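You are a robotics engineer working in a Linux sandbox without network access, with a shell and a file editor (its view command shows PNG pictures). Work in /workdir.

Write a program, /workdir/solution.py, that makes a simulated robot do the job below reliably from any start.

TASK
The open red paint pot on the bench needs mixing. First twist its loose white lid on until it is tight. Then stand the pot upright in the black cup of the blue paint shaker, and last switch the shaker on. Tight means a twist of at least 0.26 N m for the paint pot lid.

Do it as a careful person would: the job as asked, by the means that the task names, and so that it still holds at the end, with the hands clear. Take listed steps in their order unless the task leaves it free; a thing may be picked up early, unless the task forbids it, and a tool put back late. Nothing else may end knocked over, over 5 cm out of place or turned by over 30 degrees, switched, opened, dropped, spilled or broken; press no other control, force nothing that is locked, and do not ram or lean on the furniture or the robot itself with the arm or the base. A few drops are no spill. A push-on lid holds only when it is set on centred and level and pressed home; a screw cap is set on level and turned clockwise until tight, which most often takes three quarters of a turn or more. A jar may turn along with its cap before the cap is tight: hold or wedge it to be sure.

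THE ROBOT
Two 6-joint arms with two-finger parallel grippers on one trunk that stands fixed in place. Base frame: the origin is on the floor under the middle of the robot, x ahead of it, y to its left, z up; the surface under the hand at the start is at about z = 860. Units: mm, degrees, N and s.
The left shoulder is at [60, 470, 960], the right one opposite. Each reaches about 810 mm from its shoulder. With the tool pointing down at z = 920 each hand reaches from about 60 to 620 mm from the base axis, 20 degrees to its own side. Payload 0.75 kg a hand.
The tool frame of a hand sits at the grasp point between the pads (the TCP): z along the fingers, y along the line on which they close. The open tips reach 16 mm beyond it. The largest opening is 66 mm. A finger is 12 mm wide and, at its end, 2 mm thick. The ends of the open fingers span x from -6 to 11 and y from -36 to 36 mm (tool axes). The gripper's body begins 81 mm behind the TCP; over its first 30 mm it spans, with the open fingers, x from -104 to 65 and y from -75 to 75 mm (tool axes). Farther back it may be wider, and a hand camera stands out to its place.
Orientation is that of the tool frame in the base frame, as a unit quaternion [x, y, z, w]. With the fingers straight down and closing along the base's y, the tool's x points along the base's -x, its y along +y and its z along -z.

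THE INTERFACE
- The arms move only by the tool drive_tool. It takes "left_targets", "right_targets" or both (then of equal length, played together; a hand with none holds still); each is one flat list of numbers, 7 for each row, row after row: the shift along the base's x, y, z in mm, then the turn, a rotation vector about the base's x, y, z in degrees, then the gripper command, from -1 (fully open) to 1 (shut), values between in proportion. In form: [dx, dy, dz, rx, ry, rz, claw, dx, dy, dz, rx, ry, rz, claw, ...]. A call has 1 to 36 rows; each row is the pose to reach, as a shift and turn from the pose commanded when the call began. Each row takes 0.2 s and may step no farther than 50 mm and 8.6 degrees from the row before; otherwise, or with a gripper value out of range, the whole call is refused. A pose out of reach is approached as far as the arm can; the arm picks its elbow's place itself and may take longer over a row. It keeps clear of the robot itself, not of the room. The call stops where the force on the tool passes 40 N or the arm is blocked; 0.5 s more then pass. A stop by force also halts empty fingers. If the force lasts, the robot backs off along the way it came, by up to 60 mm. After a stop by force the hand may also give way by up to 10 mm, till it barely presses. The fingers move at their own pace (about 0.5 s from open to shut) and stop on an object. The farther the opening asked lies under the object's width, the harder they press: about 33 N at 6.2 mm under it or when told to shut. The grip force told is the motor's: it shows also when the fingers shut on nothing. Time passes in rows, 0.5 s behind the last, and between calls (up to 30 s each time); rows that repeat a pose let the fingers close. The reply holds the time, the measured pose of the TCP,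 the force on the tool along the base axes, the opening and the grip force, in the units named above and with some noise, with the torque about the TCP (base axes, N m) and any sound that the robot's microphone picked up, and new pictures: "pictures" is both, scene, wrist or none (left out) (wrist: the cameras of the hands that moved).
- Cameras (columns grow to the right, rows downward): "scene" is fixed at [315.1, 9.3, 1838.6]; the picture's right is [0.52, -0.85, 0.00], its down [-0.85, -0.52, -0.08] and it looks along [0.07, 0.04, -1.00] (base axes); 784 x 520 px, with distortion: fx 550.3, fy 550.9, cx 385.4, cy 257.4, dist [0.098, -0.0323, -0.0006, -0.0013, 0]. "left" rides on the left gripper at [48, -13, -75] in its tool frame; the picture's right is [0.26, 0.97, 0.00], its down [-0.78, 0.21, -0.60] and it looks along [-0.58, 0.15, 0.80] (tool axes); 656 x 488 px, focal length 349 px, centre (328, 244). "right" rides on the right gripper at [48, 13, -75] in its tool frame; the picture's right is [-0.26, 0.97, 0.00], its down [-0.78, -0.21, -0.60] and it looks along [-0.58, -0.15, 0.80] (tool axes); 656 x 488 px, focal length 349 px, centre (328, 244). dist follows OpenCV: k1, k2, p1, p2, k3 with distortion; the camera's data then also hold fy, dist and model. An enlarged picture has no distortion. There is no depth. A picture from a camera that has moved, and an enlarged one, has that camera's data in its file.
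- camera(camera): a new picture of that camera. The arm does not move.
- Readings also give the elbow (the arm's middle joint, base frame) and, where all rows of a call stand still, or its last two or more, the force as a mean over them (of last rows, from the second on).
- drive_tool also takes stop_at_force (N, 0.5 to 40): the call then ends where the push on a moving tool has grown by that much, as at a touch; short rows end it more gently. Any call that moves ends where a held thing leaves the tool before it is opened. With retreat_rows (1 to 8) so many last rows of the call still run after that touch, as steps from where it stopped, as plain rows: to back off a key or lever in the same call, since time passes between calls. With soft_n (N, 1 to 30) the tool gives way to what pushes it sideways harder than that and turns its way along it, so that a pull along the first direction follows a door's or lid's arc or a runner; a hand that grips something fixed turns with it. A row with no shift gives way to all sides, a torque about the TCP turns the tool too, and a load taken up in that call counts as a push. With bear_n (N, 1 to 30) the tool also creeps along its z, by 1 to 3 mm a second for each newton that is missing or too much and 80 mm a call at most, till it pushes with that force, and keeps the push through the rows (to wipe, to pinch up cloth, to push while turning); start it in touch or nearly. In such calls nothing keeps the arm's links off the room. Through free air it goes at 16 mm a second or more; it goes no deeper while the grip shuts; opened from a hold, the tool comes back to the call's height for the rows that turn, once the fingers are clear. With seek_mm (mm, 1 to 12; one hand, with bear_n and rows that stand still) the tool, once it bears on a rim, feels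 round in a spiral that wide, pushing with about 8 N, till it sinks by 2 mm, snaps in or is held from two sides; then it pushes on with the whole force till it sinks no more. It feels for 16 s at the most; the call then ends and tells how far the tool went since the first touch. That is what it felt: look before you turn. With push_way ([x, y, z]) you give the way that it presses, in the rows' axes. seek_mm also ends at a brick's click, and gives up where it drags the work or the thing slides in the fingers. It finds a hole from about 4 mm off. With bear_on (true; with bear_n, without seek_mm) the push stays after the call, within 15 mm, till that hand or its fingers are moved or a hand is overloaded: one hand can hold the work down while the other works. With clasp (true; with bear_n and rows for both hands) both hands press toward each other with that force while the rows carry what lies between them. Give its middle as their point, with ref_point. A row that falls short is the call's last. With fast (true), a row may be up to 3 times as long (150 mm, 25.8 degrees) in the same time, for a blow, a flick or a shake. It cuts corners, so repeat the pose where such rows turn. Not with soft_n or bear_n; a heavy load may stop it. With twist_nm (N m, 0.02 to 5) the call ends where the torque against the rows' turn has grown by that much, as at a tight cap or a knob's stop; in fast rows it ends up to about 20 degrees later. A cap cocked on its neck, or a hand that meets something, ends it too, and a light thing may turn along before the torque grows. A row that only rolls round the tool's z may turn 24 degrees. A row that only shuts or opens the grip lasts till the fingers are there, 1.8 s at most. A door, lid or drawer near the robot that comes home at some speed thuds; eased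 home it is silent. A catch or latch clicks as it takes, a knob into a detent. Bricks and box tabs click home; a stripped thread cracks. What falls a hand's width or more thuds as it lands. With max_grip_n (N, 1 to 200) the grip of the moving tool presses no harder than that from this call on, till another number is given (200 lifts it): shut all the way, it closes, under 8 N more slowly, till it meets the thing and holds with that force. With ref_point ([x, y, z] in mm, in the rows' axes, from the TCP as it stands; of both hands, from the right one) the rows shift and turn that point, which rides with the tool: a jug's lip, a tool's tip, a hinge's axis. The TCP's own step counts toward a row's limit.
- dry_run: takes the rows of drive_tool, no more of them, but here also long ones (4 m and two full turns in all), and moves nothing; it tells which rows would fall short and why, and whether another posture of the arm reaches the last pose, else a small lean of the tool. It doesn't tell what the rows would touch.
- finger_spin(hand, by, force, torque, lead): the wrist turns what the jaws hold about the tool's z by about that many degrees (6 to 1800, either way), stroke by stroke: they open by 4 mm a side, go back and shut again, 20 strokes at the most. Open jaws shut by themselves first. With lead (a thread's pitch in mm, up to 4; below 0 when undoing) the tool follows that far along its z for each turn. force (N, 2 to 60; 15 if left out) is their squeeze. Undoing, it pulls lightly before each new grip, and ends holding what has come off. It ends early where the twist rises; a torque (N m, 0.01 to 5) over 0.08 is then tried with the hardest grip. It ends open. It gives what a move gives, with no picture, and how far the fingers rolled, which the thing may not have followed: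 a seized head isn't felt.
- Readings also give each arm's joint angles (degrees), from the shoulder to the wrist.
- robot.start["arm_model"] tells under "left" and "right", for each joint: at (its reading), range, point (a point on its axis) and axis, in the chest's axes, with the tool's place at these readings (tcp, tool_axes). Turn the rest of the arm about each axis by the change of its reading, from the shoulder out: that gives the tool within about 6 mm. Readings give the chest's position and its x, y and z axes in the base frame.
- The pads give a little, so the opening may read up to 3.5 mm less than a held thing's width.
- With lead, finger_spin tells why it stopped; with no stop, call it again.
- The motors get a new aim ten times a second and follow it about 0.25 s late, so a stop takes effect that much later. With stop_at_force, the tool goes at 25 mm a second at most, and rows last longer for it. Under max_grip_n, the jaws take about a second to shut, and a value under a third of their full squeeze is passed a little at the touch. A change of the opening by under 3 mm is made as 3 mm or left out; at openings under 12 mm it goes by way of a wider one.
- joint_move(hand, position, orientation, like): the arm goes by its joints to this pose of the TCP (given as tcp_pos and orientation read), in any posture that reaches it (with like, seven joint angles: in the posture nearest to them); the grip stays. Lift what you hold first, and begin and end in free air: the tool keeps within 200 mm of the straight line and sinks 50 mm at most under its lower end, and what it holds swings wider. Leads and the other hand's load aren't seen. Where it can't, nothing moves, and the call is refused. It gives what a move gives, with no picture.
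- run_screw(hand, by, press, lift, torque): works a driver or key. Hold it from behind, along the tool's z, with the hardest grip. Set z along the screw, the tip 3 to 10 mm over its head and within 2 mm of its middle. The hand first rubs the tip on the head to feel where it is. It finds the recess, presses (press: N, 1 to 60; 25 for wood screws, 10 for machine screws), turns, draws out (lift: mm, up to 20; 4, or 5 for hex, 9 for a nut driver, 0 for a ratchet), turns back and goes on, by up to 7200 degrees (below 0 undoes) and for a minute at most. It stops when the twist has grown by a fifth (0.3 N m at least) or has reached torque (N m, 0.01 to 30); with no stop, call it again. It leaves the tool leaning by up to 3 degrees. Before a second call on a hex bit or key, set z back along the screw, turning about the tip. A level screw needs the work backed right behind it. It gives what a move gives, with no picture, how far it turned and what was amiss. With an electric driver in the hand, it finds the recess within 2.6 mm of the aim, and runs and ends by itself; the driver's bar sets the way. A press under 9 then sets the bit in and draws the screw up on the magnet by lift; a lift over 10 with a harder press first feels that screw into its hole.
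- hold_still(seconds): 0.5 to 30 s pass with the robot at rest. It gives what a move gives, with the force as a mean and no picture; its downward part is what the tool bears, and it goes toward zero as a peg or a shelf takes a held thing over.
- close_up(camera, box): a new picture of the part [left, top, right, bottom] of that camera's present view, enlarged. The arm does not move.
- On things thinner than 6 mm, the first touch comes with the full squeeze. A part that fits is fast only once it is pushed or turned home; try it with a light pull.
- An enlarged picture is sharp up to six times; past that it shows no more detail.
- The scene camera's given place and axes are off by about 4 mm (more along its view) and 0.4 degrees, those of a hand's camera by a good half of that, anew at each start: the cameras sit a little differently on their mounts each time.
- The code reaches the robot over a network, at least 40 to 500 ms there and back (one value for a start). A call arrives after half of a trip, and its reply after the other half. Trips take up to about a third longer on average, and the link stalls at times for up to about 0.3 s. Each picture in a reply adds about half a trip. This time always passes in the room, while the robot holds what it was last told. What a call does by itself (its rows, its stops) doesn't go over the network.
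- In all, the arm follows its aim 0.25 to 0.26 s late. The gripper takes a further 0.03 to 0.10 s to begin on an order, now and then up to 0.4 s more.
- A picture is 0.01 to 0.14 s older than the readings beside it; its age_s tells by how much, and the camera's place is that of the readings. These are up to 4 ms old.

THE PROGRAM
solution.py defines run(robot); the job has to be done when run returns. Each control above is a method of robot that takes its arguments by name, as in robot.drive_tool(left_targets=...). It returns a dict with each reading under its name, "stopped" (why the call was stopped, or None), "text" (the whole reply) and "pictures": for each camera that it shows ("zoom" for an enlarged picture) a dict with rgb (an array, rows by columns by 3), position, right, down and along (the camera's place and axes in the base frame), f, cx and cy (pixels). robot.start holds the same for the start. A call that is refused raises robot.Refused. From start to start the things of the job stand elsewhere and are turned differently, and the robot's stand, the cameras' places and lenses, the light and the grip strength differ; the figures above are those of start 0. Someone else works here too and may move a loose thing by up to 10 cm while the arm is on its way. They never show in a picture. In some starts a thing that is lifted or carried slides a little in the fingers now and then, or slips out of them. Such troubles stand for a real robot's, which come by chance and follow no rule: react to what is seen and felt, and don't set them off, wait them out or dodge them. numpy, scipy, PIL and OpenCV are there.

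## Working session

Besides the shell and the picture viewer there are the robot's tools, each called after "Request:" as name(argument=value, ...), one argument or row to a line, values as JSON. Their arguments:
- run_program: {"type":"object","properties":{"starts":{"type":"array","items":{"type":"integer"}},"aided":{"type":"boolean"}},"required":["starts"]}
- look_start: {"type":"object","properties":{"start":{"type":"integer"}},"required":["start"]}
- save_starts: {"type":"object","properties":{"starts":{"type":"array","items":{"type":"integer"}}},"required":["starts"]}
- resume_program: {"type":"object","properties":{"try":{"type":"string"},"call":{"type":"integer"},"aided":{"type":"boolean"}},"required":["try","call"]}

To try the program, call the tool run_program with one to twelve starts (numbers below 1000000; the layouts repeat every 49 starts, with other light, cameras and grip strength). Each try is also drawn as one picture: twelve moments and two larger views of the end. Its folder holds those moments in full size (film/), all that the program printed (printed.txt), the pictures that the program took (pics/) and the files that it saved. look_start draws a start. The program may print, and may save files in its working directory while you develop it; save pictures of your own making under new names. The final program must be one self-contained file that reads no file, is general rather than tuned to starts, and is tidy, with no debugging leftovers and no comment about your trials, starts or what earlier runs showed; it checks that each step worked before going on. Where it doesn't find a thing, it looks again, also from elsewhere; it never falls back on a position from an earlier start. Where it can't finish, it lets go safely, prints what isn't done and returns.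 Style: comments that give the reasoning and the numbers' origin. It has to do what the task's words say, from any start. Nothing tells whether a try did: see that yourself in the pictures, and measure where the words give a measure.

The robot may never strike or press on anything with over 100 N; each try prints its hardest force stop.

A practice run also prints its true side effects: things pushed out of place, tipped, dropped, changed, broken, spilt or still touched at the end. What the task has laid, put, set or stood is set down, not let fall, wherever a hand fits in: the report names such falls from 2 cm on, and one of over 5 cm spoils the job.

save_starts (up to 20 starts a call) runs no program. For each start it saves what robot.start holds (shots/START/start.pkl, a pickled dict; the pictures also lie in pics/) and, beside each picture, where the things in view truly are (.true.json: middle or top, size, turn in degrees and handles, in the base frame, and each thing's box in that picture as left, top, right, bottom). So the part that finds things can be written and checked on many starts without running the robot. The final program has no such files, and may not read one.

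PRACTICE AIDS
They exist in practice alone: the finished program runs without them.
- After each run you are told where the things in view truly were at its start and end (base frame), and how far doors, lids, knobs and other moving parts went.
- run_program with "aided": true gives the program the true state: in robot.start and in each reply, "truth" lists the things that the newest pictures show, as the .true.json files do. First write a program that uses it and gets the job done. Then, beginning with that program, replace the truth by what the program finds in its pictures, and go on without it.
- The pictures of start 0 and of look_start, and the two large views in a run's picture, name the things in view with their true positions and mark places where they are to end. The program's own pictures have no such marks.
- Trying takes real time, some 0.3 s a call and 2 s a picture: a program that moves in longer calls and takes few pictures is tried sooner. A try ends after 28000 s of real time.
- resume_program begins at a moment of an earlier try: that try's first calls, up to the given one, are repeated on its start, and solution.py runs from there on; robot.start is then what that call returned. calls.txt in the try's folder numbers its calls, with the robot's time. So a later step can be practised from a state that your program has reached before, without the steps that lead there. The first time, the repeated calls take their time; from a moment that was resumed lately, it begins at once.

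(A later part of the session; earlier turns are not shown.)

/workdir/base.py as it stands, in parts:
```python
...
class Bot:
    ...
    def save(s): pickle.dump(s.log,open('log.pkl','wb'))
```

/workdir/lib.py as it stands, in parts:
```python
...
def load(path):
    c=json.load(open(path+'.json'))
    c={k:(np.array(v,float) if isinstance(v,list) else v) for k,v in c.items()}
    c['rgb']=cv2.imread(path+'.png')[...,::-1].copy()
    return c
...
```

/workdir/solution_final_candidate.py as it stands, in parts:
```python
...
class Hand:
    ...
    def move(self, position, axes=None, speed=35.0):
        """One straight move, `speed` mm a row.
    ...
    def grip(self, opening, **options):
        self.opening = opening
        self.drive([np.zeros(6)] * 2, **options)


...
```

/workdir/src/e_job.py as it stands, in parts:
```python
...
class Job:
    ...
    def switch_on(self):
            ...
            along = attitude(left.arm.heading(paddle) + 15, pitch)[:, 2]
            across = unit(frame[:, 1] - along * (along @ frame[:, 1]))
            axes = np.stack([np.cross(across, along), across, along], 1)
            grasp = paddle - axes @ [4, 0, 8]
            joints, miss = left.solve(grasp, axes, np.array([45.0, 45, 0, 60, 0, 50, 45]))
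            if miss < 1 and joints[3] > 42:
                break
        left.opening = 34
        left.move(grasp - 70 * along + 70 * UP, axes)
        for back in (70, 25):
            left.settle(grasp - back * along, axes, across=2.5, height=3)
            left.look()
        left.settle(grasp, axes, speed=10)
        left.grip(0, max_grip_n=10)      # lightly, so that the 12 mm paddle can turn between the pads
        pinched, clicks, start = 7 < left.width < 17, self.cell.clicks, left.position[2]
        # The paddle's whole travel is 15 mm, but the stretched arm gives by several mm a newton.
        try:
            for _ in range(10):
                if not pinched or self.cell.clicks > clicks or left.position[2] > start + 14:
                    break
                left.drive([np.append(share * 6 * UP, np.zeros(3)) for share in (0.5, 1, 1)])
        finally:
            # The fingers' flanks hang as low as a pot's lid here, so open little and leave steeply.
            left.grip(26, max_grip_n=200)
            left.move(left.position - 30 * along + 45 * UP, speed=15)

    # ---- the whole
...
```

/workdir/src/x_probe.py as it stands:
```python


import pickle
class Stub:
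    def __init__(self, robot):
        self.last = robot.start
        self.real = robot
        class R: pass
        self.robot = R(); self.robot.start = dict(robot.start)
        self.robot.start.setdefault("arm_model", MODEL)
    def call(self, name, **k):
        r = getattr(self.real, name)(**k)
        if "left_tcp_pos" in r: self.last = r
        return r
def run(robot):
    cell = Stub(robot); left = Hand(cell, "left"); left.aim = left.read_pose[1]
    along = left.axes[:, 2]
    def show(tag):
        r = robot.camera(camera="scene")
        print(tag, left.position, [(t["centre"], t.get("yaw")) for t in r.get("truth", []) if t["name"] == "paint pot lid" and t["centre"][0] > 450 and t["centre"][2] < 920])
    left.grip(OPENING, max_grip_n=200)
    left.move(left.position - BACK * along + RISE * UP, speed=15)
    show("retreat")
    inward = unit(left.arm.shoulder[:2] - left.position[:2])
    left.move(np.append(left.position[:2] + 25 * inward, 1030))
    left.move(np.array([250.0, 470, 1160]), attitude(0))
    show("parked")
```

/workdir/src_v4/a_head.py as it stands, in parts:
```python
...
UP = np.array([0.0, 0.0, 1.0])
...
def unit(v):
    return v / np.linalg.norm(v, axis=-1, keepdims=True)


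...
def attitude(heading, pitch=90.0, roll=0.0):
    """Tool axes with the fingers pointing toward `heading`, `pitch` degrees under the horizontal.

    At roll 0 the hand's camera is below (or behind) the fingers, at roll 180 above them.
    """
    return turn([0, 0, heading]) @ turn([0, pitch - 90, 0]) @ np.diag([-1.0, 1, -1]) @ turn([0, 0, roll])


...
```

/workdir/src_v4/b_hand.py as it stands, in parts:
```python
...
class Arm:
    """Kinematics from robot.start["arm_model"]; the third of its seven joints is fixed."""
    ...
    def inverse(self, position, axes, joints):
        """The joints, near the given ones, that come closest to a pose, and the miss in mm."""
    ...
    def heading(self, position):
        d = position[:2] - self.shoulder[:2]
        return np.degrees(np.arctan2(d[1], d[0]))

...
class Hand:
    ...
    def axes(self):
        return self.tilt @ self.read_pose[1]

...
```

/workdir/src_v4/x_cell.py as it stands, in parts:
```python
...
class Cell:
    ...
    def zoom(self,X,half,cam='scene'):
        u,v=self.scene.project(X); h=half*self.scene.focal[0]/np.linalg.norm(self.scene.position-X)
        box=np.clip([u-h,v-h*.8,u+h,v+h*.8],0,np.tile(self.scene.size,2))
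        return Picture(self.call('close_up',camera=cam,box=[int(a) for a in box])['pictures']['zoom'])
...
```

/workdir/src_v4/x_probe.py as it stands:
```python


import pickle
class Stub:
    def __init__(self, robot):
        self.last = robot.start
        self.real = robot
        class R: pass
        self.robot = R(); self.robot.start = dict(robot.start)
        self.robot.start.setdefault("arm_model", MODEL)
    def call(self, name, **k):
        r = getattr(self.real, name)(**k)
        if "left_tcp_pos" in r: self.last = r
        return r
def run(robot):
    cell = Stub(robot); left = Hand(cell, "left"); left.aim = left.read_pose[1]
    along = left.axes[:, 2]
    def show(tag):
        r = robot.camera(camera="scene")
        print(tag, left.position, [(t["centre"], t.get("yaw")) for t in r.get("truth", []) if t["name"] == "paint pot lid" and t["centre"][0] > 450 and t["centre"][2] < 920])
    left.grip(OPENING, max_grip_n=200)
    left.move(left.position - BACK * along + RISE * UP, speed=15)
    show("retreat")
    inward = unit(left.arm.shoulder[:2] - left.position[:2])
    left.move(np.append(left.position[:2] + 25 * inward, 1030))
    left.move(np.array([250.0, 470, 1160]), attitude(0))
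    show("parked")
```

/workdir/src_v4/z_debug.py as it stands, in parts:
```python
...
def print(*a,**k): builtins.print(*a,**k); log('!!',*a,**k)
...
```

View /workdir/runs/058_start420/film.png

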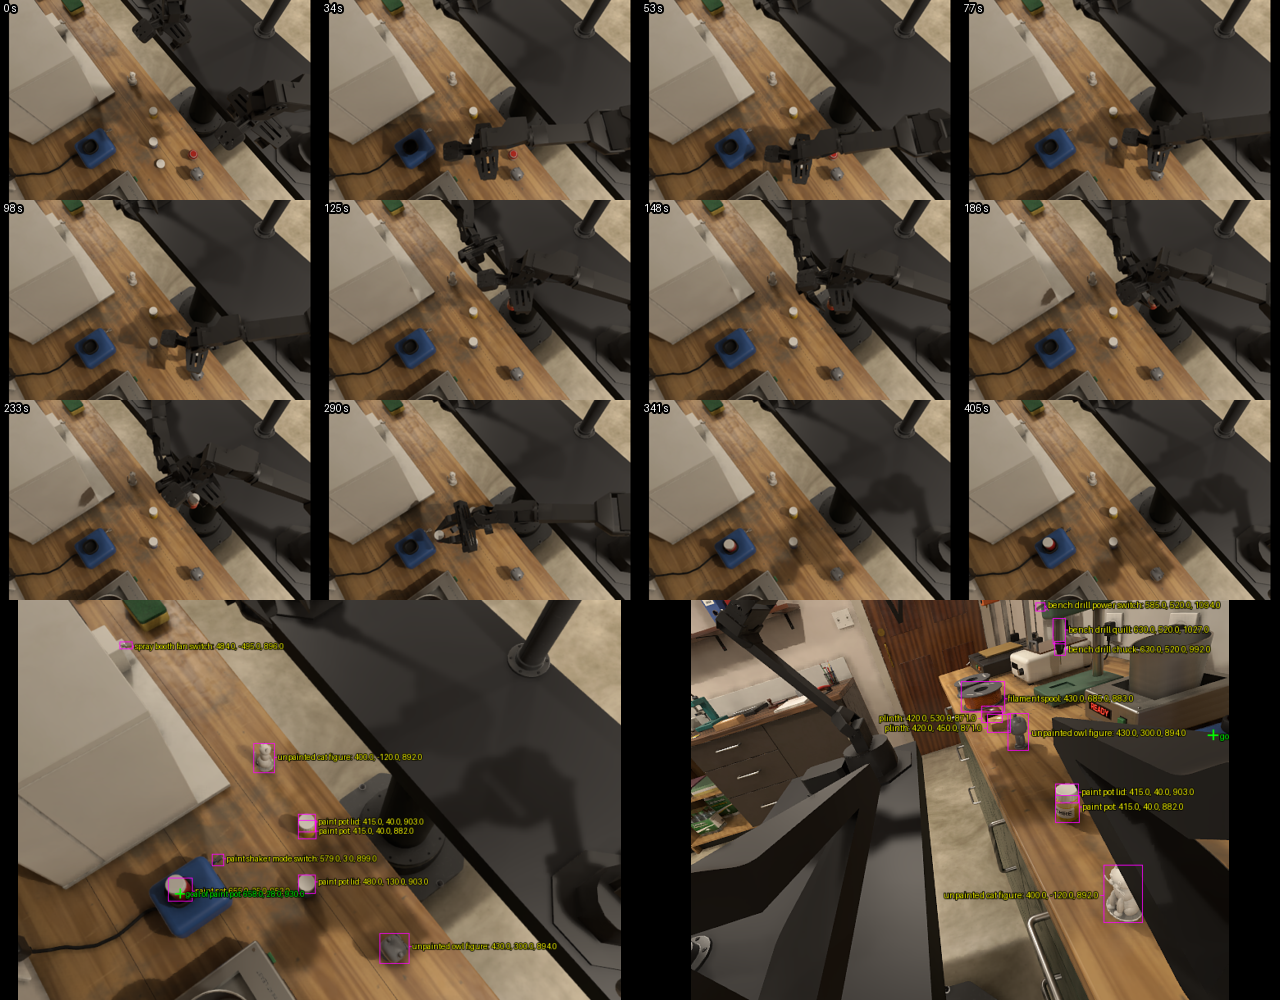

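```bash
cd /workdir && tail -62 runs/058_start420/calls.txt | awk '{printf "%s:%s:%s  ", $1,$2,substr($4,1,5)}'; echo; echo; tail -80 runs/058_start358/calls.txt | awk '{printf "%s:%s:%s  ", $1,$2,substr($4,1,5)}'; echo; python3 - <<'EOF'
from PIL import Image, ImageDraw
import glob
ds=sorted(glob.glob('/workdir/runs/058_*'))
m=Image.new('RGB',(4*300,3*240))
for k,d in enumerate(ds):
    f=sorted(glob.glob(d+'/pics/*zoom.png'))[-1]
    i=Image.open(f).convert('RGB').resize((300,240)); ImageDraw.Draw(i).text((4,4),d[-3:],fill=(255,255,0)); m.paste(i,((k%4)*300,(k//4)*240))
m.save('/tmp/ends.png')
EOF
```

```text
168:312.9:drive  169:314.6:drive  170:316.4:drive  171:318.2:drive  172:319.9:drive  173:321.6:drive  174:323.3:drive  175:325.0:drive  176:326.4:drive  177:327.9:drive  178:330.6:drive  179:332.5:drive  180:335.0:drive  181:339.7:drive  182:340.2:close  183:340.8:close  184:341.5:close  185:342.1:close  186:342.8:close  187:343.4:close  188:344.9:close  189:345.6:close  190:346.3:close  191:347.0:close  192:347.7:close  193:348.4:close  194:349.0:close  195:349.7:close  196:350.4:close  197:351.1:close  198:356.2:drive  199:358.1:drive  200:359.8:drive  201:361.5:drive  202:363.2:drive  203:363.6:camer  204:366.5:drive  205:368.2:drive  206:369.9:drive  207:370.3:camer  208:373.3:drive  209:375.1:drive  210:378.0:drive  211:379.5:drive  212:381.0:drive  213:382.6:drive  214:384.1:drive  215:385.6:drive  216:388.4:drive  217:390.5:drive  218:392.2:drive  219:396.9:drive  220:397.3:close  221:397.9:close  222:398.6:close  223:399.2:close  224:399.9:close  225:400.5:close  226:402.1:close  227:402.8:close  228:403.5:close  229:404.2:close  

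189:294.9:drive  190:295.0:camer  191:296.5:drive  192:298.0:drive  193:299.4:drive  194:300.9:drive  195:302.3:drive  196:303.7:drive  197:305.1:drive  198:306.6:drive  199:308.0:drive  200:309.4:drive  201:310.8:drive  202:312.2:drive  203:313.7:drive  204:315.1:drive  205:316.5:drive  206:318.0:drive  207:319.4:drive  208:320.4:drive  209:321.6:drive  210:323.9:drive  211:325.6:drive  212:327.8:drive  213:332.2:drive  214:332.4:close  215:332.6:close  216:332.8:close  217:333.0:close  218:333.3:close  219:333.5:close  220:335.2:close  221:335.5:close  222:335.8:close  223:336.0:close  224:336.2:close  225:336.5:close  226:336.8:close  227:337.0:close  228:337.3:close  229:337.5:close  230:342.4:drive  231:344.0:drive  232:345.5:drive  233:345.6:camer  234:347.9:drive  235:349.4:drive  236:350.8:drive  237:352.2:drive  238:353.6:drive  239:353.8:camer  240:356.2:drive  241:357.8:drive  242:359.2:drive  243:360.9:drive  244:362.3:drive  245:363.7:drive  246:365.2:drive  247:366.6:drive  248:369.0:drive  249:370.3:drive  250:371.5:drive  251:372.7:drive  252:374.0:drive  253:375.2:drive  254:377.6:drive  255:379.2:drive  256:380.7:drive  257:385.3:drive  258:385.4:close  259:385.8:close  260:386.0:close  261:386.2:close  262:386.4:close  263:386.7:close  264:388.4:close  265:388.7:close  266:389.0:close  267:389.2:close  268:389.4:close  
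```

View /tmp/ends.png

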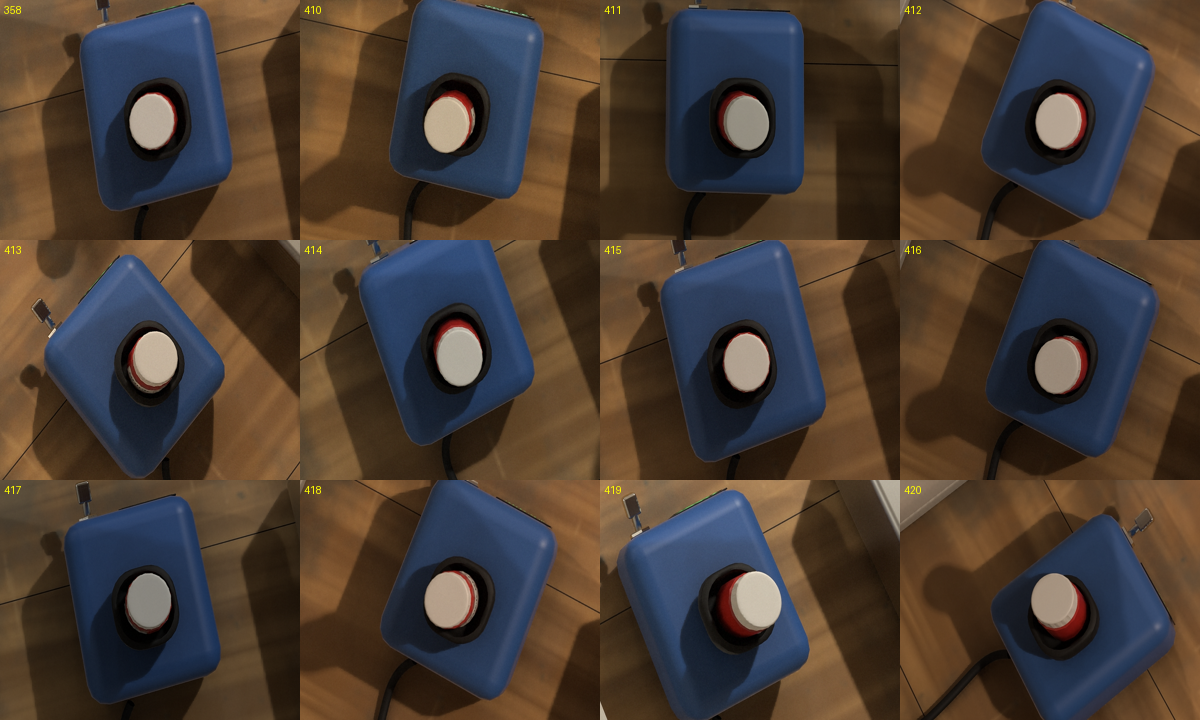

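```bash
cd /workdir && cat > solution.py <<'EOF'
def run(robot):
    print([l for l in robot.start["text"].split("\n") if not l.startswith(("right_", "chest"))])
EOF
```

```text
(no output)
```

Request:
resume_program(
  try="058_start420",
  call=216,
  aided=true,
)

```text
start 420: the program ran to its end; ended at 389 s after 0 calls; force stops 1, the hardest at 40 N; side effects: none; picture: runs/059_start420/film.png
truly, at the start (base frame, mm): paint pot middle [395.0, 243.0, 882.0], turned -176.0 degrees; paint shaker cup seat top [658.0, 30.0, 930.0], turned -90.0 degrees; paint shaker mode switch middle [580.0, 2.0, 887.0], turned to -0.0 degrees (shut 0.0, open 40.0); unpainted cat figure middle [400.0, -120.0, 892.0], turned -80.0 degrees; paint pot lid middle [415.0, 40.0, 903.0], turned -60.0 degrees; unpainted owl figure middle [430.0, 300.0, 894.0], turned -90.0 degrees; paint pot middle [415.0, 40.0, 882.0], turned -60.0 degrees; paint pot lid middle [480.0, 130.0, 903.0], turned -85.0 degrees; plinth middle [420.0, 450.0, 871.0], turned -90.0 degrees; paint pot lid middle [500.0, 200.0, 866.0], turned 180.0 degrees; paint pot middle [480.0, 130.0, 882.0], turned -85.0 degrees; plinth middle [420.0, 530.0, 871.0], turned -90.0 degrees; ultrasonic cleaner start key middle [596.0, 195.0, 902.0], slid to -0.0 (shut 0.0, open 3.0); bench drill quill middle [630.0, 520.0, 1027.0], slid to 0.0 (shut 0.0, open 56.0); paint shaker cup middle [658.0, 30.0, 933.0], slid to -0.0 (shut 0.0, open 4.0); bench drill chuck middle [630.0, 520.0, 992.0], turned to -0.0 degrees (shut 0.0, open 360.0)
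truly, at the end (base frame, mm): paint pot middle [655.0, 30.0, 952.0], turned -7.0 degrees; paint shaker mode switch middle [579.0, 3.0, 899.0], turned to 39.9 degrees (shut 0.0, open 40.0); paint pot lid middle [656.0, 30.0, 973.0], turned 82.0 degrees; paint shaker cup middle [658.0, 30.0, 933.0], slid to 0.1 (shut 0.0, open 4.0); paint shaker middle [650.0, 30.0, 890.0], turned -90.0 degrees; paint pot lid middle [480.0, 130.0, 903.0], turned -85.0 degrees; paint pot lid middle [415.0, 40.0, 903.0], turned -60.0 degrees; paint pot middle [480.0, 130.0, 882.0], turned -85.0 degrees; paint pot middle [415.0, 40.0, 882.0], turned -60.0 degrees; ultrasonic cleaner start key middle [596.0, 195.0, 902.0], slid to -0.0 (shut 0.0, open 3.0); unpainted cat figure middle [400.0, -120.0, 892.0], turned -80.0 degrees; paint shaker cord middle [818.0, -16.0, 873.0]; ultrasonic cleaner middle [700.0, 250.0, 895.0], turned -90.0 degrees; cleaner tank middle [715.0, 250.0, 955.0], turned 180.0 degrees; figure bench second top drawer middle [534.0, -117.0, 692.0], slid to 0.0 (shut 0.0, open 400.0); unpainted owl figure middle [430.0, 300.0, 894.0], turned -90.0 degrees
truly, parts that move: paint shaker mode switch turns from 0 (shut) to 40 (open) degrees: -0 at the start, -0 to 40 on the way, 39.9 at the end; ultrasonic cleaner start key slides from 0 (shut) to 3 (open) mm: -0 at the start, -0 to -0 on the way, -0 at the end; bench drill quill slides from 0 (shut) to 56 (open) mm: 0 at the start, 0 to 0 on the way, 0 at the end; paint shaker cup slides from 0 (shut) to 4 (open) mm: -0 at the start, -0 to 0.1 on the way, 0.1 at the end; bench drill chuck turns from 0 (shut) to 360 (open) degrees: -0 at the start, -0 to -0 on the way, -0 at the end; spray booth fan switch turns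 from 0 (shut) to 40 (open) degrees: -0 at the start, -0 to -0 on the way, -0 at the end; bench drill bit slides from 0 (shut) to 14 (open) mm: -0 at the start, -0 to -0 on the way, -0 at the end; spray booth turntable turns from 0 (shut) to 360 (open) degrees: 0 at the start, 0 to 0 on the way, 0 at the end
['clock: 388.4', 'left_tcp_pos: [559.0, 8.7, 969.6]', 'left_orientation: [0.041, 0.952, -0.134, 0.273]', 'left_contact_force: [-0.2, 0.8, -0.6]', 'left_wrist_torque: [-0.06, 0.07, -0.02]', 'left_width: 26.1', 'left_finger_force: 0.0', 'left_joint angles: [45.6, 50.5, 0.0, 34.2, -11.2, 61.6, 43.0]', 'left_elbow: [248.0, 277.1, 1105.0]', "left joints allow a turn about the tool's z of: [210.0, -130.0]", 'stops so far: 1, the hardest at 40 N', 'stopped in row 8 (left hand): the force on the tool passed its limit at 40 N (the readings are from after the stop); the commanded pose is now the measured one']
```

```bash
cd /workdir && cp solution_final_candidate.py solution.py
```

```text
(no output)
```

```bash
cd /workdir && cat > /tmp/k.py <<'EOF'
import pickle,sys
exec(open('/workdir/src/a_head.py').read()+open('/workdir/src/b_hand.py').read())
s=pickle.load(open('/workdir/shots/0/start.pkl','rb'))
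arm=Arm(s['arm_model']['left'],np.array(s['chest position']),s['chest axes'])
for cup in ([608,-20],[658,30],[608,30],[658,80],[608,80]):
    paddle=np.array(cup+[937.])+[-84,-28,-51.5]
    for pitch in range(66,45,-3):
        along=attitude(arm.heading(paddle)+15,pitch)[:,2]
        across=unit(np.array([0,1.,0])-along*along[1]); axes=np.stack([np.cross(across,along),across,along],1)
        grasp=paddle-axes@[4,0,8]
        j,m=arm.inverse(grasp,axes,np.array([45.,45,0,60,0,50,45]))
        if m<1 and j[3]>42: break
    p=grasp+14*UP; out=[]
    for b,r in ((0,0),(60,0),(30,45),(40,25),(45,20),(50,15),(35,20),(30,15)):
        q=p-b*along+r*UP; jj,m=arm.inverse(q,axes,j)
        inward=unit(arm.shoulder[:2]-q[:2]); j2,m2=arm.inverse(np.append(q[:2]+25*inward,1030),axes,jj)
        out.append('(%d,%d):%.0f/%.0f'%(b,r,jj[3],j2[3]))
    j0,_=arm.inverse(grasp-70*along+70*UP,axes,j); j1,_=arm.inverse(grasp-70*along,axes,j)
    print(cup,pitch,'grasp %.0f'%j[3],'approach %.0f %.0f'%(j0[3],j1[3]),*out)
EOF
python3 /tmp/k.py
```

```text
[608, -20] 51 grasp 45 approach 50 61 (0,0):44/36 (60,0):57/57 (30,45):45/48 (40,25):50/51 (45,20):52/52 (50,15):54/54 (35,20):50/49 (30,15):50/48
[658, 30] 51 grasp 45 approach 50 61 (0,0):44/36 (60,0):57/57 (30,45):45/48 (40,25):50/51 (45,20):52/52 (50,15):54/54 (35,20):50/49 (30,15):50/48
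[608, 30] 63 grasp 43 approach 34 52 (0,0):41/27 (60,0):49/47 (30,45):36/39 (40,25):42/42 (45,20):43/43 (50,15):45/45 (35,20):42/41 (30,15):43/39
[658, 80] 60 grasp 48 approach 43 57 (0,0):46/35 (60,0):54/53 (30,45):42/45 (40,25):47/48 (45,20):49/49 (50,15):50/50 (35,20):48/46 (30,15):48/45
[608, 80] 66 grasp 57 approach 47 61 (0,0):55/45 (60,0):59/57 (30,45):50/52 (40,25):54/53 (45,20):55/54 (50,15):56/55 (35,20):55/53 (30,15):55/52
```

```bash
cd /workdir && (cat src/a_head.py src/b_hand.py src/x_model.py; echo "OPENING, BACK, RISE = 26, 45, 20"; sed 's/print(tag, left.position,/print(tag, left.position, "elbow", left.joints[3],/' src/x_probe.py) > solution.py; sed -i 's/grasp-70\*along+70\*UP/grasp-90*along+50*UP/' /tmp/k.py; python3 /tmp/k.py | cut -c1-42
```

```text
[608, -20] 51 grasp 45 approach 56 61 (0,0
[658, 30] 51 grasp 45 approach 56 61 (0,0)
[608, 30] 63 grasp 43 approach 41 52 (0,0)
[658, 80] 60 grasp 48 approach 49 57 (0,0)
[608, 80] 66 grasp 57 approach 52 61 (0,0)
```

Request:
resume_program(
  try="049_start309",
  call=216,
  aided=true,
)

```text
start 309: the program ran to its end; ended at 331 s after 6 calls; force stops 1, the hardest at 40 N; side effects: none; picture: runs/060_start309/film.png
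truly, at the start (base frame, mm): paint pot middle [492.0, 209.0, 882.0], turned -177.0 degrees; paint shaker cup seat top [608.0, -20.0, 930.0], turned -90.0 degrees; paint shaker mode switch middle [530.0, -48.0, 887.0], turned to -0.0 degrees (shut 0.0, open 40.0); unpainted owl figure middle [380.0, 250.0, 894.0], turned -90.0 degrees; paint pot lid middle [415.0, -60.0, 903.0], turned -60.0 degrees; unpainted cat figure middle [350.0, -170.0, 892.0], turned -80.0 degrees; paint pot middle [415.0, -60.0, 882.0], turned -60.0 degrees; paint pot lid middle [450.0, 150.0, 866.0], turned 180.0 degrees; paint pot lid middle [480.0, 30.0, 903.0], turned -85.0 degrees; paint pot middle [480.0, 30.0, 882.0], turned -85.0 degrees; ultrasonic cleaner start key middle [546.0, 145.0, 902.0], slid to -0.0 (shut 0.0, open 3.0); plinth middle [370.0, 400.0, 871.0], turned -90.0 degrees; bench drill feed lever middle [551.0, 414.0, 1182.0], turned to -0.0 degrees (shut 0.0, open 60.0); bench drill power switch middle [535.0, 470.0, 1094.0], turned to -0.0 degrees (shut 0.0, open 40.0); paint shaker cup middle [608.0, -20.0, 933.0], slid to -0.0 (shut 0.0, open 4.0); plinth middle [370.0, 480.0, 871.0], turned -90.0 degrees
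truly, at the end (base frame, mm): paint pot middle [606.0, -19.0, 952.0], turned -14.0 degrees; paint shaker cup seat top [608.0, -20.0, 930.0], turned -90.0 degrees; paint shaker mode switch middle [529.0, -48.0, 887.0], turned to 0.1 degrees (shut 0.0, open 40.0); unpainted cat figure middle [350.0, -170.0, 892.0], turned -80.0 degrees; paint pot lid middle [415.0, -60.0, 903.0], turned -60.0 degrees; bench drill power switch middle [535.0, 470.0, 1094.0], turned to -0.0 degrees (shut 0.0, open 40.0); paint pot middle [415.0, -60.0, 882.0], turned -60.0 degrees; bench drill feed lever middle [551.0, 414.0, 1182.0], turned to -0.0 degrees (shut 0.0, open 60.0); plinth middle [370.0, 480.0, 871.0], turned -90.0 degrees; plinth middle [370.0, 400.0, 871.0], turned -90.0 degrees; bench drill quill middle [580.0, 470.0, 1027.0], slid to 0.0 (shut 0.0, open 56.0); filament spool middle [380.0, 635.0, 883.0], turned -40.0 degrees; paint pot lid middle [480.0, 30.0, 903.0], turned -85.0 degrees; bench drill chuck middle [580.0, 470.0, 992.0], turned to -0.0 degrees (shut 0.0, open 360.0); unpainted owl figure middle [380.0, 250.0, 894.0], turned -90.0 degrees; paint pot middle [480.0, 30.0, 882.0], turned -85.0 degrees
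truly, parts that move: paint shaker mode switch turns from 0 (shut) to 40 (open) degrees: -0 at the start, -0 to 15.2 on the way, 0.1 at the end; ultrasonic cleaner start key slides from 0 (shut) to 3 (open) mm: -0 at the start, -0 to -0 on the way, -0 at the end; bench drill feed lever turns from 0 (shut) to 60 (open) degrees: -0 at the start, -0 to -0 on the way, -0 at the end; bench drill power switch turns from 0 (shut) to 40 (open) degrees: -0 at the start, -0 to -0 on the way, -0 at the end; paint shaker cup slides from 0 (shut) to 4 (open) mm: -0 at the start, -0 to -0 on the way, -0 at the end; paint shaker shaft slides from -3 (shut) to 3 (open) mm: 0 at the start, 0 to 0 on the way, 0 at the end; figure bench second top drawer slides from 0 (shut) to 400 (open) mm: 0 at the start, 0 to 0 on the way, 0 at the end; bench drill quill slides from 0 (shut) to 56 (open) mm: 0 at the start, 0 to 0 on the way, 0 at the end
retreat [495.2 -34.7 946.6] elbow 50.4 []
parked [ 248.   472.5 1186.8] elbow 91.1 [([480.0, 30.0, 903.0], -85.0)]
```

Request:
resume_program(
  try="058_start420",
  call=214,
  aided=true,
)

```text
start 420: the program ran to its end; ended at 397 s after 6 calls; force stops 0; side effects: none; picture: runs/061_start420/film.png
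truly, at the start (base frame, mm): paint pot middle [395.0, 243.0, 882.0], turned -176.0 degrees; paint shaker cup seat top [658.0, 30.0, 930.0], turned -90.0 degrees; paint shaker mode switch middle [580.0, 2.0, 887.0], turned to -0.0 degrees (shut 0.0, open 40.0); unpainted cat figure middle [400.0, -120.0, 892.0], turned -80.0 degrees; paint pot lid middle [415.0, 40.0, 903.0], turned -60.0 degrees; unpainted owl figure middle [430.0, 300.0, 894.0], turned -90.0 degrees; paint pot middle [415.0, 40.0, 882.0], turned -60.0 degrees; paint pot lid middle [480.0, 130.0, 903.0], turned -85.0 degrees; plinth middle [420.0, 450.0, 871.0], turned -90.0 degrees; paint pot lid middle [500.0, 200.0, 866.0], turned 180.0 degrees; paint pot middle [480.0, 130.0, 882.0], turned -85.0 degrees; plinth middle [420.0, 530.0, 871.0], turned -90.0 degrees; ultrasonic cleaner start key middle [596.0, 195.0, 902.0], slid to -0.0 (shut 0.0, open 3.0); bench drill quill middle [630.0, 520.0, 1027.0], slid to 0.0 (shut 0.0, open 56.0); paint shaker cup middle [658.0, 30.0, 933.0], slid to -0.0 (shut 0.0, open 4.0); bench drill chuck middle [630.0, 520.0, 992.0], turned to -0.0 degrees (shut 0.0, open 360.0)
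truly, at the end (base frame, mm): paint pot middle [655.0, 28.0, 952.0], turned -7.0 degrees; paint shaker mode switch middle [579.0, 3.0, 899.0], turned to 39.9 degrees (shut 0.0, open 40.0); unpainted cat figure middle [400.0, -120.0, 892.0], turned -80.0 degrees; bench drill power switch middle [585.0, 520.0, 1094.0], turned to -0.0 degrees (shut 0.0, open 40.0); paint pot lid middle [415.0, 40.0, 903.0], turned -60.0 degrees; plinth middle [420.0, 450.0, 871.0], turned -90.0 degrees; plinth middle [420.0, 530.0, 871.0], turned -90.0 degrees; paint pot middle [415.0, 40.0, 882.0], turned -60.0 degrees; unpainted owl figure middle [430.0, 300.0, 894.0], turned -90.0 degrees; filament spool middle [430.0, 685.0, 883.0], turned -40.0 degrees; bench drill quill middle [630.0, 520.0, 1027.0], slid to 0.0 (shut 0.0, open 56.0); spray booth fan switch middle [484.0, -495.0, 896.0], turned to -0.0 degrees (shut 0.0, open 40.0); bench drill chuck middle [630.0, 520.0, 992.0], turned to -0.0 degrees (shut 0.0, open 360.0); bench drill bit middle [630.0, 520.0, 962.0], slid to -0.0 (shut 0.0, open 14.0); paint pot lid middle [480.0, 130.0, 903.0], turned -85.0 degrees
truly, parts that move: paint shaker mode switch turns from 0 (shut) to 40 (open) degrees: -0 at the start, -0 to 40 on the way, 39.9 at the end; ultrasonic cleaner start key slides from 0 (shut) to 3 (open) mm: -0 at the start, -0 to -0 on the way, -0 at the end; bench drill quill slides from 0 (shut) to 56 (open) mm: 0 at the start, 0 to 0 on the way, 0 at the end; paint shaker cup slides from 0 (shut) to 4 (open) mm: -0 at the start, -0 to 0.1 on the way, -0 at the end; bench drill chuck turns from 0 (shut) to 360 (open) degrees: -0 at the start, -0 to -0 on the way, -0 at the end; spray booth fan switch turns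 from 0 (shut) to 40 (open) degrees: -0 at the start, -0 to -0 on the way, -0 at the end; bench drill bit slides from 0 (shut) to 14 (open) mm: -0 at the start, -0 to -0 on the way, -0 at the end; spray booth turntable turns from 0 (shut) to 360 (open) degrees: 0 at the start, 0 to 0 on the way, 0 at the end
retreat [550.1  13.9 958.2] elbow 44.4 [([480.0, 130.0, 903.0], -85.0)]
parked [ 249.8  470.9 1191.7] elbow 89.9 [([480.0, 130.0, 903.0], -85.0)]
```

```bash
cd /workdir && cp solution_final_candidate.py solution.py
```

```text
(no output)
```

```bash
cd /workdir && python3 - <<'EOF'
p='/workdir/src/e_job.py'; s=open(p).read()
old='''            # The fingers' flanks hang as low as a pot's lid here, so open little and leave steeply.
            left.grip(26, max_grip_n=200)
            left.move(left.position - 30 * along + 45 * UP, speed=15)
'''
new='''            # The fingers' flanks hang as low as a pot's lid here, so open little and leave upward. By the
            # arm's model a steeper way would straighten the elbow, whose friction then reads as a force.
            left.grip(26, max_grip_n=200)
            left.move(left.position - 45 * along + 20 * UP, speed=15)
'''
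assert s.count(old)==1; s=s.replace(old,new)
old="grasp - 70 * along + 70 * UP"; new="grasp - 90 * along + 50 * UP"
assert s.count(old)==1; s=s.replace(old,new)
open(p,'w').write(s)
EOF
./b.sh && diff solution.py solution_final_candidate.py; cp solution.py solution_final_candidate.py; awk 'length>120' solution.py | wc -l; md5sum solution.py
```

```text
1180c1180
<         left.move(grasp - 90 * along + 50 * UP, axes)
---
>         left.move(grasp - 70 * along + 70 * UP, axes)
1194,1195c1194
<             # The fingers' flanks hang as low as a pot's lid here, so open little and leave upward. By the
<             # arm's model a steeper way would straighten the elbow, whose friction then reads as a force.
---
>             # The fingers' flanks hang as low as a pot's lid here, so open little and leave steeply.
1197c1196
<             left.move(left.position - 45 * along + 20 * UP, speed=15)
---
>             left.move(left.position - 30 * along + 45 * UP, speed=15)
0
efd562d9c54710ab3f65eb58066a7003  solution.py
```

Request:
run_program(
  starts=[505,518,519,520,521,522,523,524,525,526,527,528],
)

```text
start 505: the program ran to its end; ended at 441 s after 238 calls; force stops 0; side effects: paint tipped; paint was pushed out of place; picture: runs/062_start505/film.png
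truly, at the start (base frame, mm): paint pot middle [492.0, 209.0, 882.0], turned -177.0 degrees; paint shaker cup seat top [608.0, -20.0, 930.0], turned -90.0 degrees; paint shaker mode switch middle [530.0, -48.0, 887.0], turned to -0.0 degrees (shut 0.0, open 40.0); unpainted owl figure middle [380.0, 250.0, 894.0], turned -90.0 degrees; paint pot lid middle [415.0, -60.0, 903.0], turned -60.0 degrees; unpainted cat figure middle [350.0, -170.0, 892.0], turned -80.0 degrees; paint pot middle [415.0, -60.0, 882.0], turned -60.0 degrees; paint pot lid middle [450.0, 150.0, 866.0], turned 180.0 degrees; paint pot lid middle [480.0, 30.0, 903.0], turned -85.0 degrees; ultrasonic cleaner start key middle [546.0, 145.0, 902.0], slid to -0.0 (shut 0.0, open 3.0); paint pot middle [480.0, 30.0, 882.0], turned -85.0 degrees; plinth middle [370.0, 400.0, 871.0], turned -90.0 degrees; bench drill feed lever middle [551.0, 414.0, 1182.0], turned to -0.0 degrees (shut 0.0, open 60.0); bench drill power switch middle [535.0, 470.0, 1094.0], turned to -0.0 degrees (shut 0.0, open 40.0); paint shaker cup middle [608.0, -20.0, 933.0], slid to -0.0 (shut 0.0, open 4.0); plinth middle [370.0, 480.0, 871.0], turned -90.0 degrees
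truly, at the end (base frame, mm): paint pot middle [609.0, -25.0, 952.0], turned -11.0 degrees; paint shaker cup seat top [608.0, -22.0, 930.0], turned -90.0 degrees; paint shaker mode switch middle [529.0, -48.0, 899.0], turned to 39.9 degrees (shut 0.0, open 40.0); unpainted cat figure middle [350.0, -170.0, 892.0], turned -80.0 degrees; paint pot lid middle [415.0, -60.0, 903.0], turned -60.0 degrees; bench drill power switch middle [535.0, 470.0, 1094.0], turned to -0.0 degrees (shut 0.0, open 40.0); paint pot middle [415.0, -60.0, 882.0], turned -60.0 degrees; bench drill feed lever middle [551.0, 414.0, 1182.0], turned to -0.0 degrees (shut 0.0, open 60.0); plinth middle [370.0, 480.0, 871.0], turned -90.0 degrees; plinth middle [370.0, 400.0, 871.0], turned -90.0 degrees; bench drill quill middle [580.0, 470.0, 1027.0], slid to 0.0 (shut 0.0, open 56.0); filament spool middle [380.0, 635.0, 883.0], turned -40.0 degrees; unpainted owl figure middle [380.0, 250.0, 894.0], turned -90.0 degrees; bench drill chuck middle [580.0, 470.0, 992.0], turned to -0.0 degrees (shut 0.0, open 360.0); paint pot lid middle [497.0, 35.0, 876.0], turned 179.0 degrees; paint pot lid middle [609.0, -25.0, 973.0], turned 101.0 degrees
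truly, parts that move: paint shaker mode switch turns from 0 (shut) to 40 (open) degrees: -0 at the start, -0 to 40 on the way, 39.9 at the end; ultrasonic cleaner start key slides from 0 (shut) to 3 (open) mm: -0 at the start, -0 to -0 on the way, -0 at the end; bench drill feed lever turns from 0 (shut) to 60 (open) degrees: -0 at the start, -0 to -0 on the way, -0 at the end; bench drill power switch turns from 0 (shut) to 40 (open) degrees: -0 at the start, -0 to -0 on the way, -0 at the end; paint shaker cup slides from 0 (shut) to 4 (open) mm: -0 at the start, -0 to 0.2 on the way, 0 at the end; spray booth turntable turns from 0 (shut) to 360 (open) degrees: 0 at the start, 0 to 0 on the way, 0 at the end; paint shaker shaft slides from -3 (shut) to 3 (open) mm: 0 at the start, -3 to 2.8 on the way, -2.8 at the end; bench drill quill slides from 0 (shut) to 56 (open) mm: 0 at the start, 0 to 0 on the way, 0 at the end
The lid holds against a twist of 0.35 N m.
Done: the lid is tight, the pot stands in the cup and the shaker runs.

start 518: the program ran to its end; ended at 391 s after 258 calls; force stops 0; side effects: none; picture: runs/062_start518/film.png
truly, at the start (base frame, mm): paint pot middle [395.0, 243.0, 882.0], turned -176.0 degrees; paint shaker cup seat top [658.0, 30.0, 930.0], turned -90.0 degrees; paint shaker mode switch middle [580.0, 2.0, 887.0], turned to -0.0 degrees (shut 0.0, open 40.0); unpainted owl figure middle [430.0, 300.0, 894.0], turned -90.0 degrees; paint pot lid middle [480.0, 130.0, 903.0], turned -85.0 degrees; paint pot lid middle [415.0, 40.0, 903.0], turned -60.0 degrees; paint pot middle [480.0, 130.0, 882.0], turned -85.0 degrees; paint pot middle [415.0, 40.0, 882.0], turned -60.0 degrees; sponge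 middle [400.0, -580.0, 876.0]; paint pot lid middle [500.0, 200.0, 866.0], turned 180.0 degrees; spray booth fan switch middle [485.0, -495.0, 896.0], turned to -0.0 degrees (shut 0.0, open 40.0); ultrasonic cleaner start key middle [596.0, 195.0, 902.0], slid to -0.0 (shut 0.0, open 3.0); plinth middle [420.0, 450.0, 871.0], turned -90.0 degrees; unpainted cat figure middle [400.0, -120.0, 892.0], turned -80.0 degrees; plinth middle [420.0, 530.0, 871.0], turned -90.0 degrees; sanding block middle [590.0, -630.0, 874.0], turned -10.0 degrees
truly, at the end (base frame, mm): paint pot middle [659.0, 27.0, 952.0], turned -8.0 degrees; paint shaker cup seat top [658.0, 28.0, 930.0], turned -90.0 degrees; paint shaker mode switch middle [580.0, 2.0, 899.0], turned to 39.9 degrees (shut 0.0, open 40.0); unpainted cat figure middle [400.0, -120.0, 892.0], turned -80.0 degrees; bench drill power switch middle [585.0, 520.0, 1094.0], turned to -0.0 degrees (shut 0.0, open 40.0); bench drill feed lever middle [601.0, 464.0, 1182.0], turned to -0.0 degrees (shut 0.0, open 60.0); paint pot lid middle [415.0, 40.0, 903.0], turned -60.0 degrees; plinth middle [420.0, 450.0, 871.0], turned -90.0 degrees; plinth middle [420.0, 530.0, 871.0], turned -90.0 degrees; paint pot middle [415.0, 40.0, 882.0], turned -60.0 degrees; unpainted owl figure middle [430.0, 300.0, 894.0], turned -90.0 degrees; filament spool middle [430.0, 685.0, 883.0], turned -40.0 degrees; bench drill quill middle [630.0, 520.0, 1027.0], slid to 0.0 (shut 0.0, open 56.0); bench drill chuck middle [630.0, 520.0, 992.0], turned to -0.0 degrees (shut 0.0, open 360.0); paint pot lid middle [480.0, 130.0, 903.0], turned -85.0 degrees
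truly, parts that move: paint shaker mode switch turns from 0 (shut) to 40 (open) degrees: -0 at the start, -0 to 40 on the way, 39.9 at the end; spray booth fan switch turns from 0 (shut) to 40 (open) degrees: -0 at the start, -0 to -0 on the way, -0 at the end; ultrasonic cleaner start key slides from 0 (shut) to 3 (open) mm: -0 at the start, -0 to -0 on the way, -0 at the end; paint shaker cup slides from 0 (shut) to 4 (open) mm: -0 at the start, -0 to 0.1 on the way, 0.1 at the end; spray booth turntable turns from 0 (shut) to 360 (open) degrees: 0 at the start, 0 to 0 on the way, 0 at the end; paint shaker shaft slides from -3 (shut) to 3 (open) mm: 0 at the start, -2.8 to 2.8 on the way, -2.8 at the end; bench drill quill slides from 0 (shut) to 56 (open) mm: 0 at the start, 0 to 0 on the way, 0 at the end; bench drill chuck turns from 0 (shut) to 360 (open) degrees: -0 at the start, -0 to -0 on the way, -0 at the end
The lid holds against a twist of 0.33 N m.
Done: the lid is tight, the pot stands in the cup and the shaker runs.

start 519: the program ran to its end; ended at 317 s after 228 calls; force stops 0; side effects: none; picture: runs/062_start519/film.png
truly, at the start (base frame, mm): paint pot middle [307.0, 258.0, 882.0], turned 96.0 degrees; paint shaker cup seat top [608.0, 80.0, 930.0], turned -90.0 degrees; paint shaker mode switch middle [530.0, 52.0, 887.0], turned to -0.0 degrees (shut 0.0, open 40.0); unpainted owl figure middle [380.0, 350.0, 894.0], turned -90.0 degrees; bench drill feed lever middle [551.0, 514.0, 1182.0], turned to -0.0 degrees (shut 0.0, open 60.0); paint pot lid middle [450.0, 250.0, 866.0], turned 180.0 degrees; bench drill power switch middle [535.0, 570.0, 1094.0], turned to -0.0 degrees (shut 0.0, open 40.0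); ultrasonic cleaner start key middle [546.0, 245.0, 902.0], slid to -0.0 (shut 0.0, open 3.0); sponge middle [350.0, -530.0, 876.0]; plinth middle [370.0, 500.0, 871.0], turned -90.0 degrees; spray booth fan switch middle [435.0, -445.0, 896.0], turned to -0.0 degrees (shut 0.0, open 40.0); paint pot lid middle [393.0, 130.0, 903.0], turned -85.0 degrees; paint pot middle [393.0, 130.0, 882.0], turned -85.0 degrees; bench drill quill middle [580.0, 570.0, 1027.0], slid to 0.0 (shut 0.0, open 56.0); bench drill chuck middle [580.0, 570.0, 992.0], turned to -0.0 degrees (shut 0.0, open 360.0); cleaner tank middle [665.0, 300.0, 955.0], turned -180.0 degrees
truly, at the end (base frame, mm): paint pot middle [608.0, 83.0, 952.0], turned -93.0 degrees; paint shaker cup seat top [608.0, 80.0, 930.0], turned -91.0 degrees; paint shaker mode switch middle [529.0, 53.0, 899.0], turned to 39.8 degrees (shut 0.0, open 40.0); unpainted cat figure middle [350.0, -70.0, 892.0], turned -80.0 degrees; bench drill feed lever middle [551.0, 514.0, 1182.0], turned to -0.0 degrees (shut 0.0, open 60.0); bench drill power switch middle [535.0, 570.0, 1094.0], turned to -0.0 degrees (shut 0.0, open 40.0); paint pot lid middle [328.0, 40.0, 903.0], turned -60.0 degrees; unpainted owl figure middle [380.0, 350.0, 894.0], turned -90.0 degrees; plinth middle [370.0, 500.0, 871.0], turned -90.0 degrees; paint pot middle [328.0, 40.0, 882.0], turned -60.0 degrees; plinth middle [370.0, 580.0, 871.0], turned -90.0 degrees; spray booth fan switch middle [435.0, -445.0, 896.0], turned to -0.0 degrees (shut 0.0, open 40.0); spray booth turntable middle [560.0, -261.0, 880.0], turned to 0.0 degrees (shut 0.0, open 360.0); bench drill quill middle [580.0, 570.0, 1027.0], slid to 0.0 (shut 0.0, open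 56.0); bench drill chuck middle [580.0, 570.0, 992.0], turned to -0.0 degrees (shut 0.0, open 360.0); paint pot lid middle [393.0, 130.0, 903.0], turned -85.0 degrees
truly, parts that move: paint shaker mode switch turns from 0 (shut) to 40 (open) degrees: -0 at the start, -0 to 39.8 on the way, 39.8 at the end; bench drill feed lever turns from 0 (shut) to 60 (open) degrees: -0 at the start, -0 to -0 on the way, -0 at the end; bench drill power switch turns from 0 (shut) to 40 (open) degrees: -0 at the start, -0 to -0 on the way, -0 at the end; ultrasonic cleaner start key slides from 0 (shut) to 3 (open) mm: -0 at the start, -0 to -0 on the way, -0 at the end; spray booth fan switch turns from 0 (shut) to 40 (open) degrees: -0 at the start, -0 to -0 on the way, -0 at the end; bench drill quill slides from 0 (shut) to 56 (open) mm: 0 at the start, 0 to 0 on the way, 0 at the end; bench drill chuck turns from 0 (shut) to 360 (open) degrees: -0 at the start, -0 to -0 on the way, -0 at the end; paint shaker cup slides from 0 (shut) to 4 (open) mm: -0 at the start, -0 to 0.1 on the way, -0 at the end
The lid holds against a twist of 0.38 N m.
Done: the lid is tight, the pot stands in the cup and the shaker runs.

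start 520: the program ran to its end; ended at 434 s after 319 calls; force stops 0; side effects: none; picture: runs/062_start520/film.png
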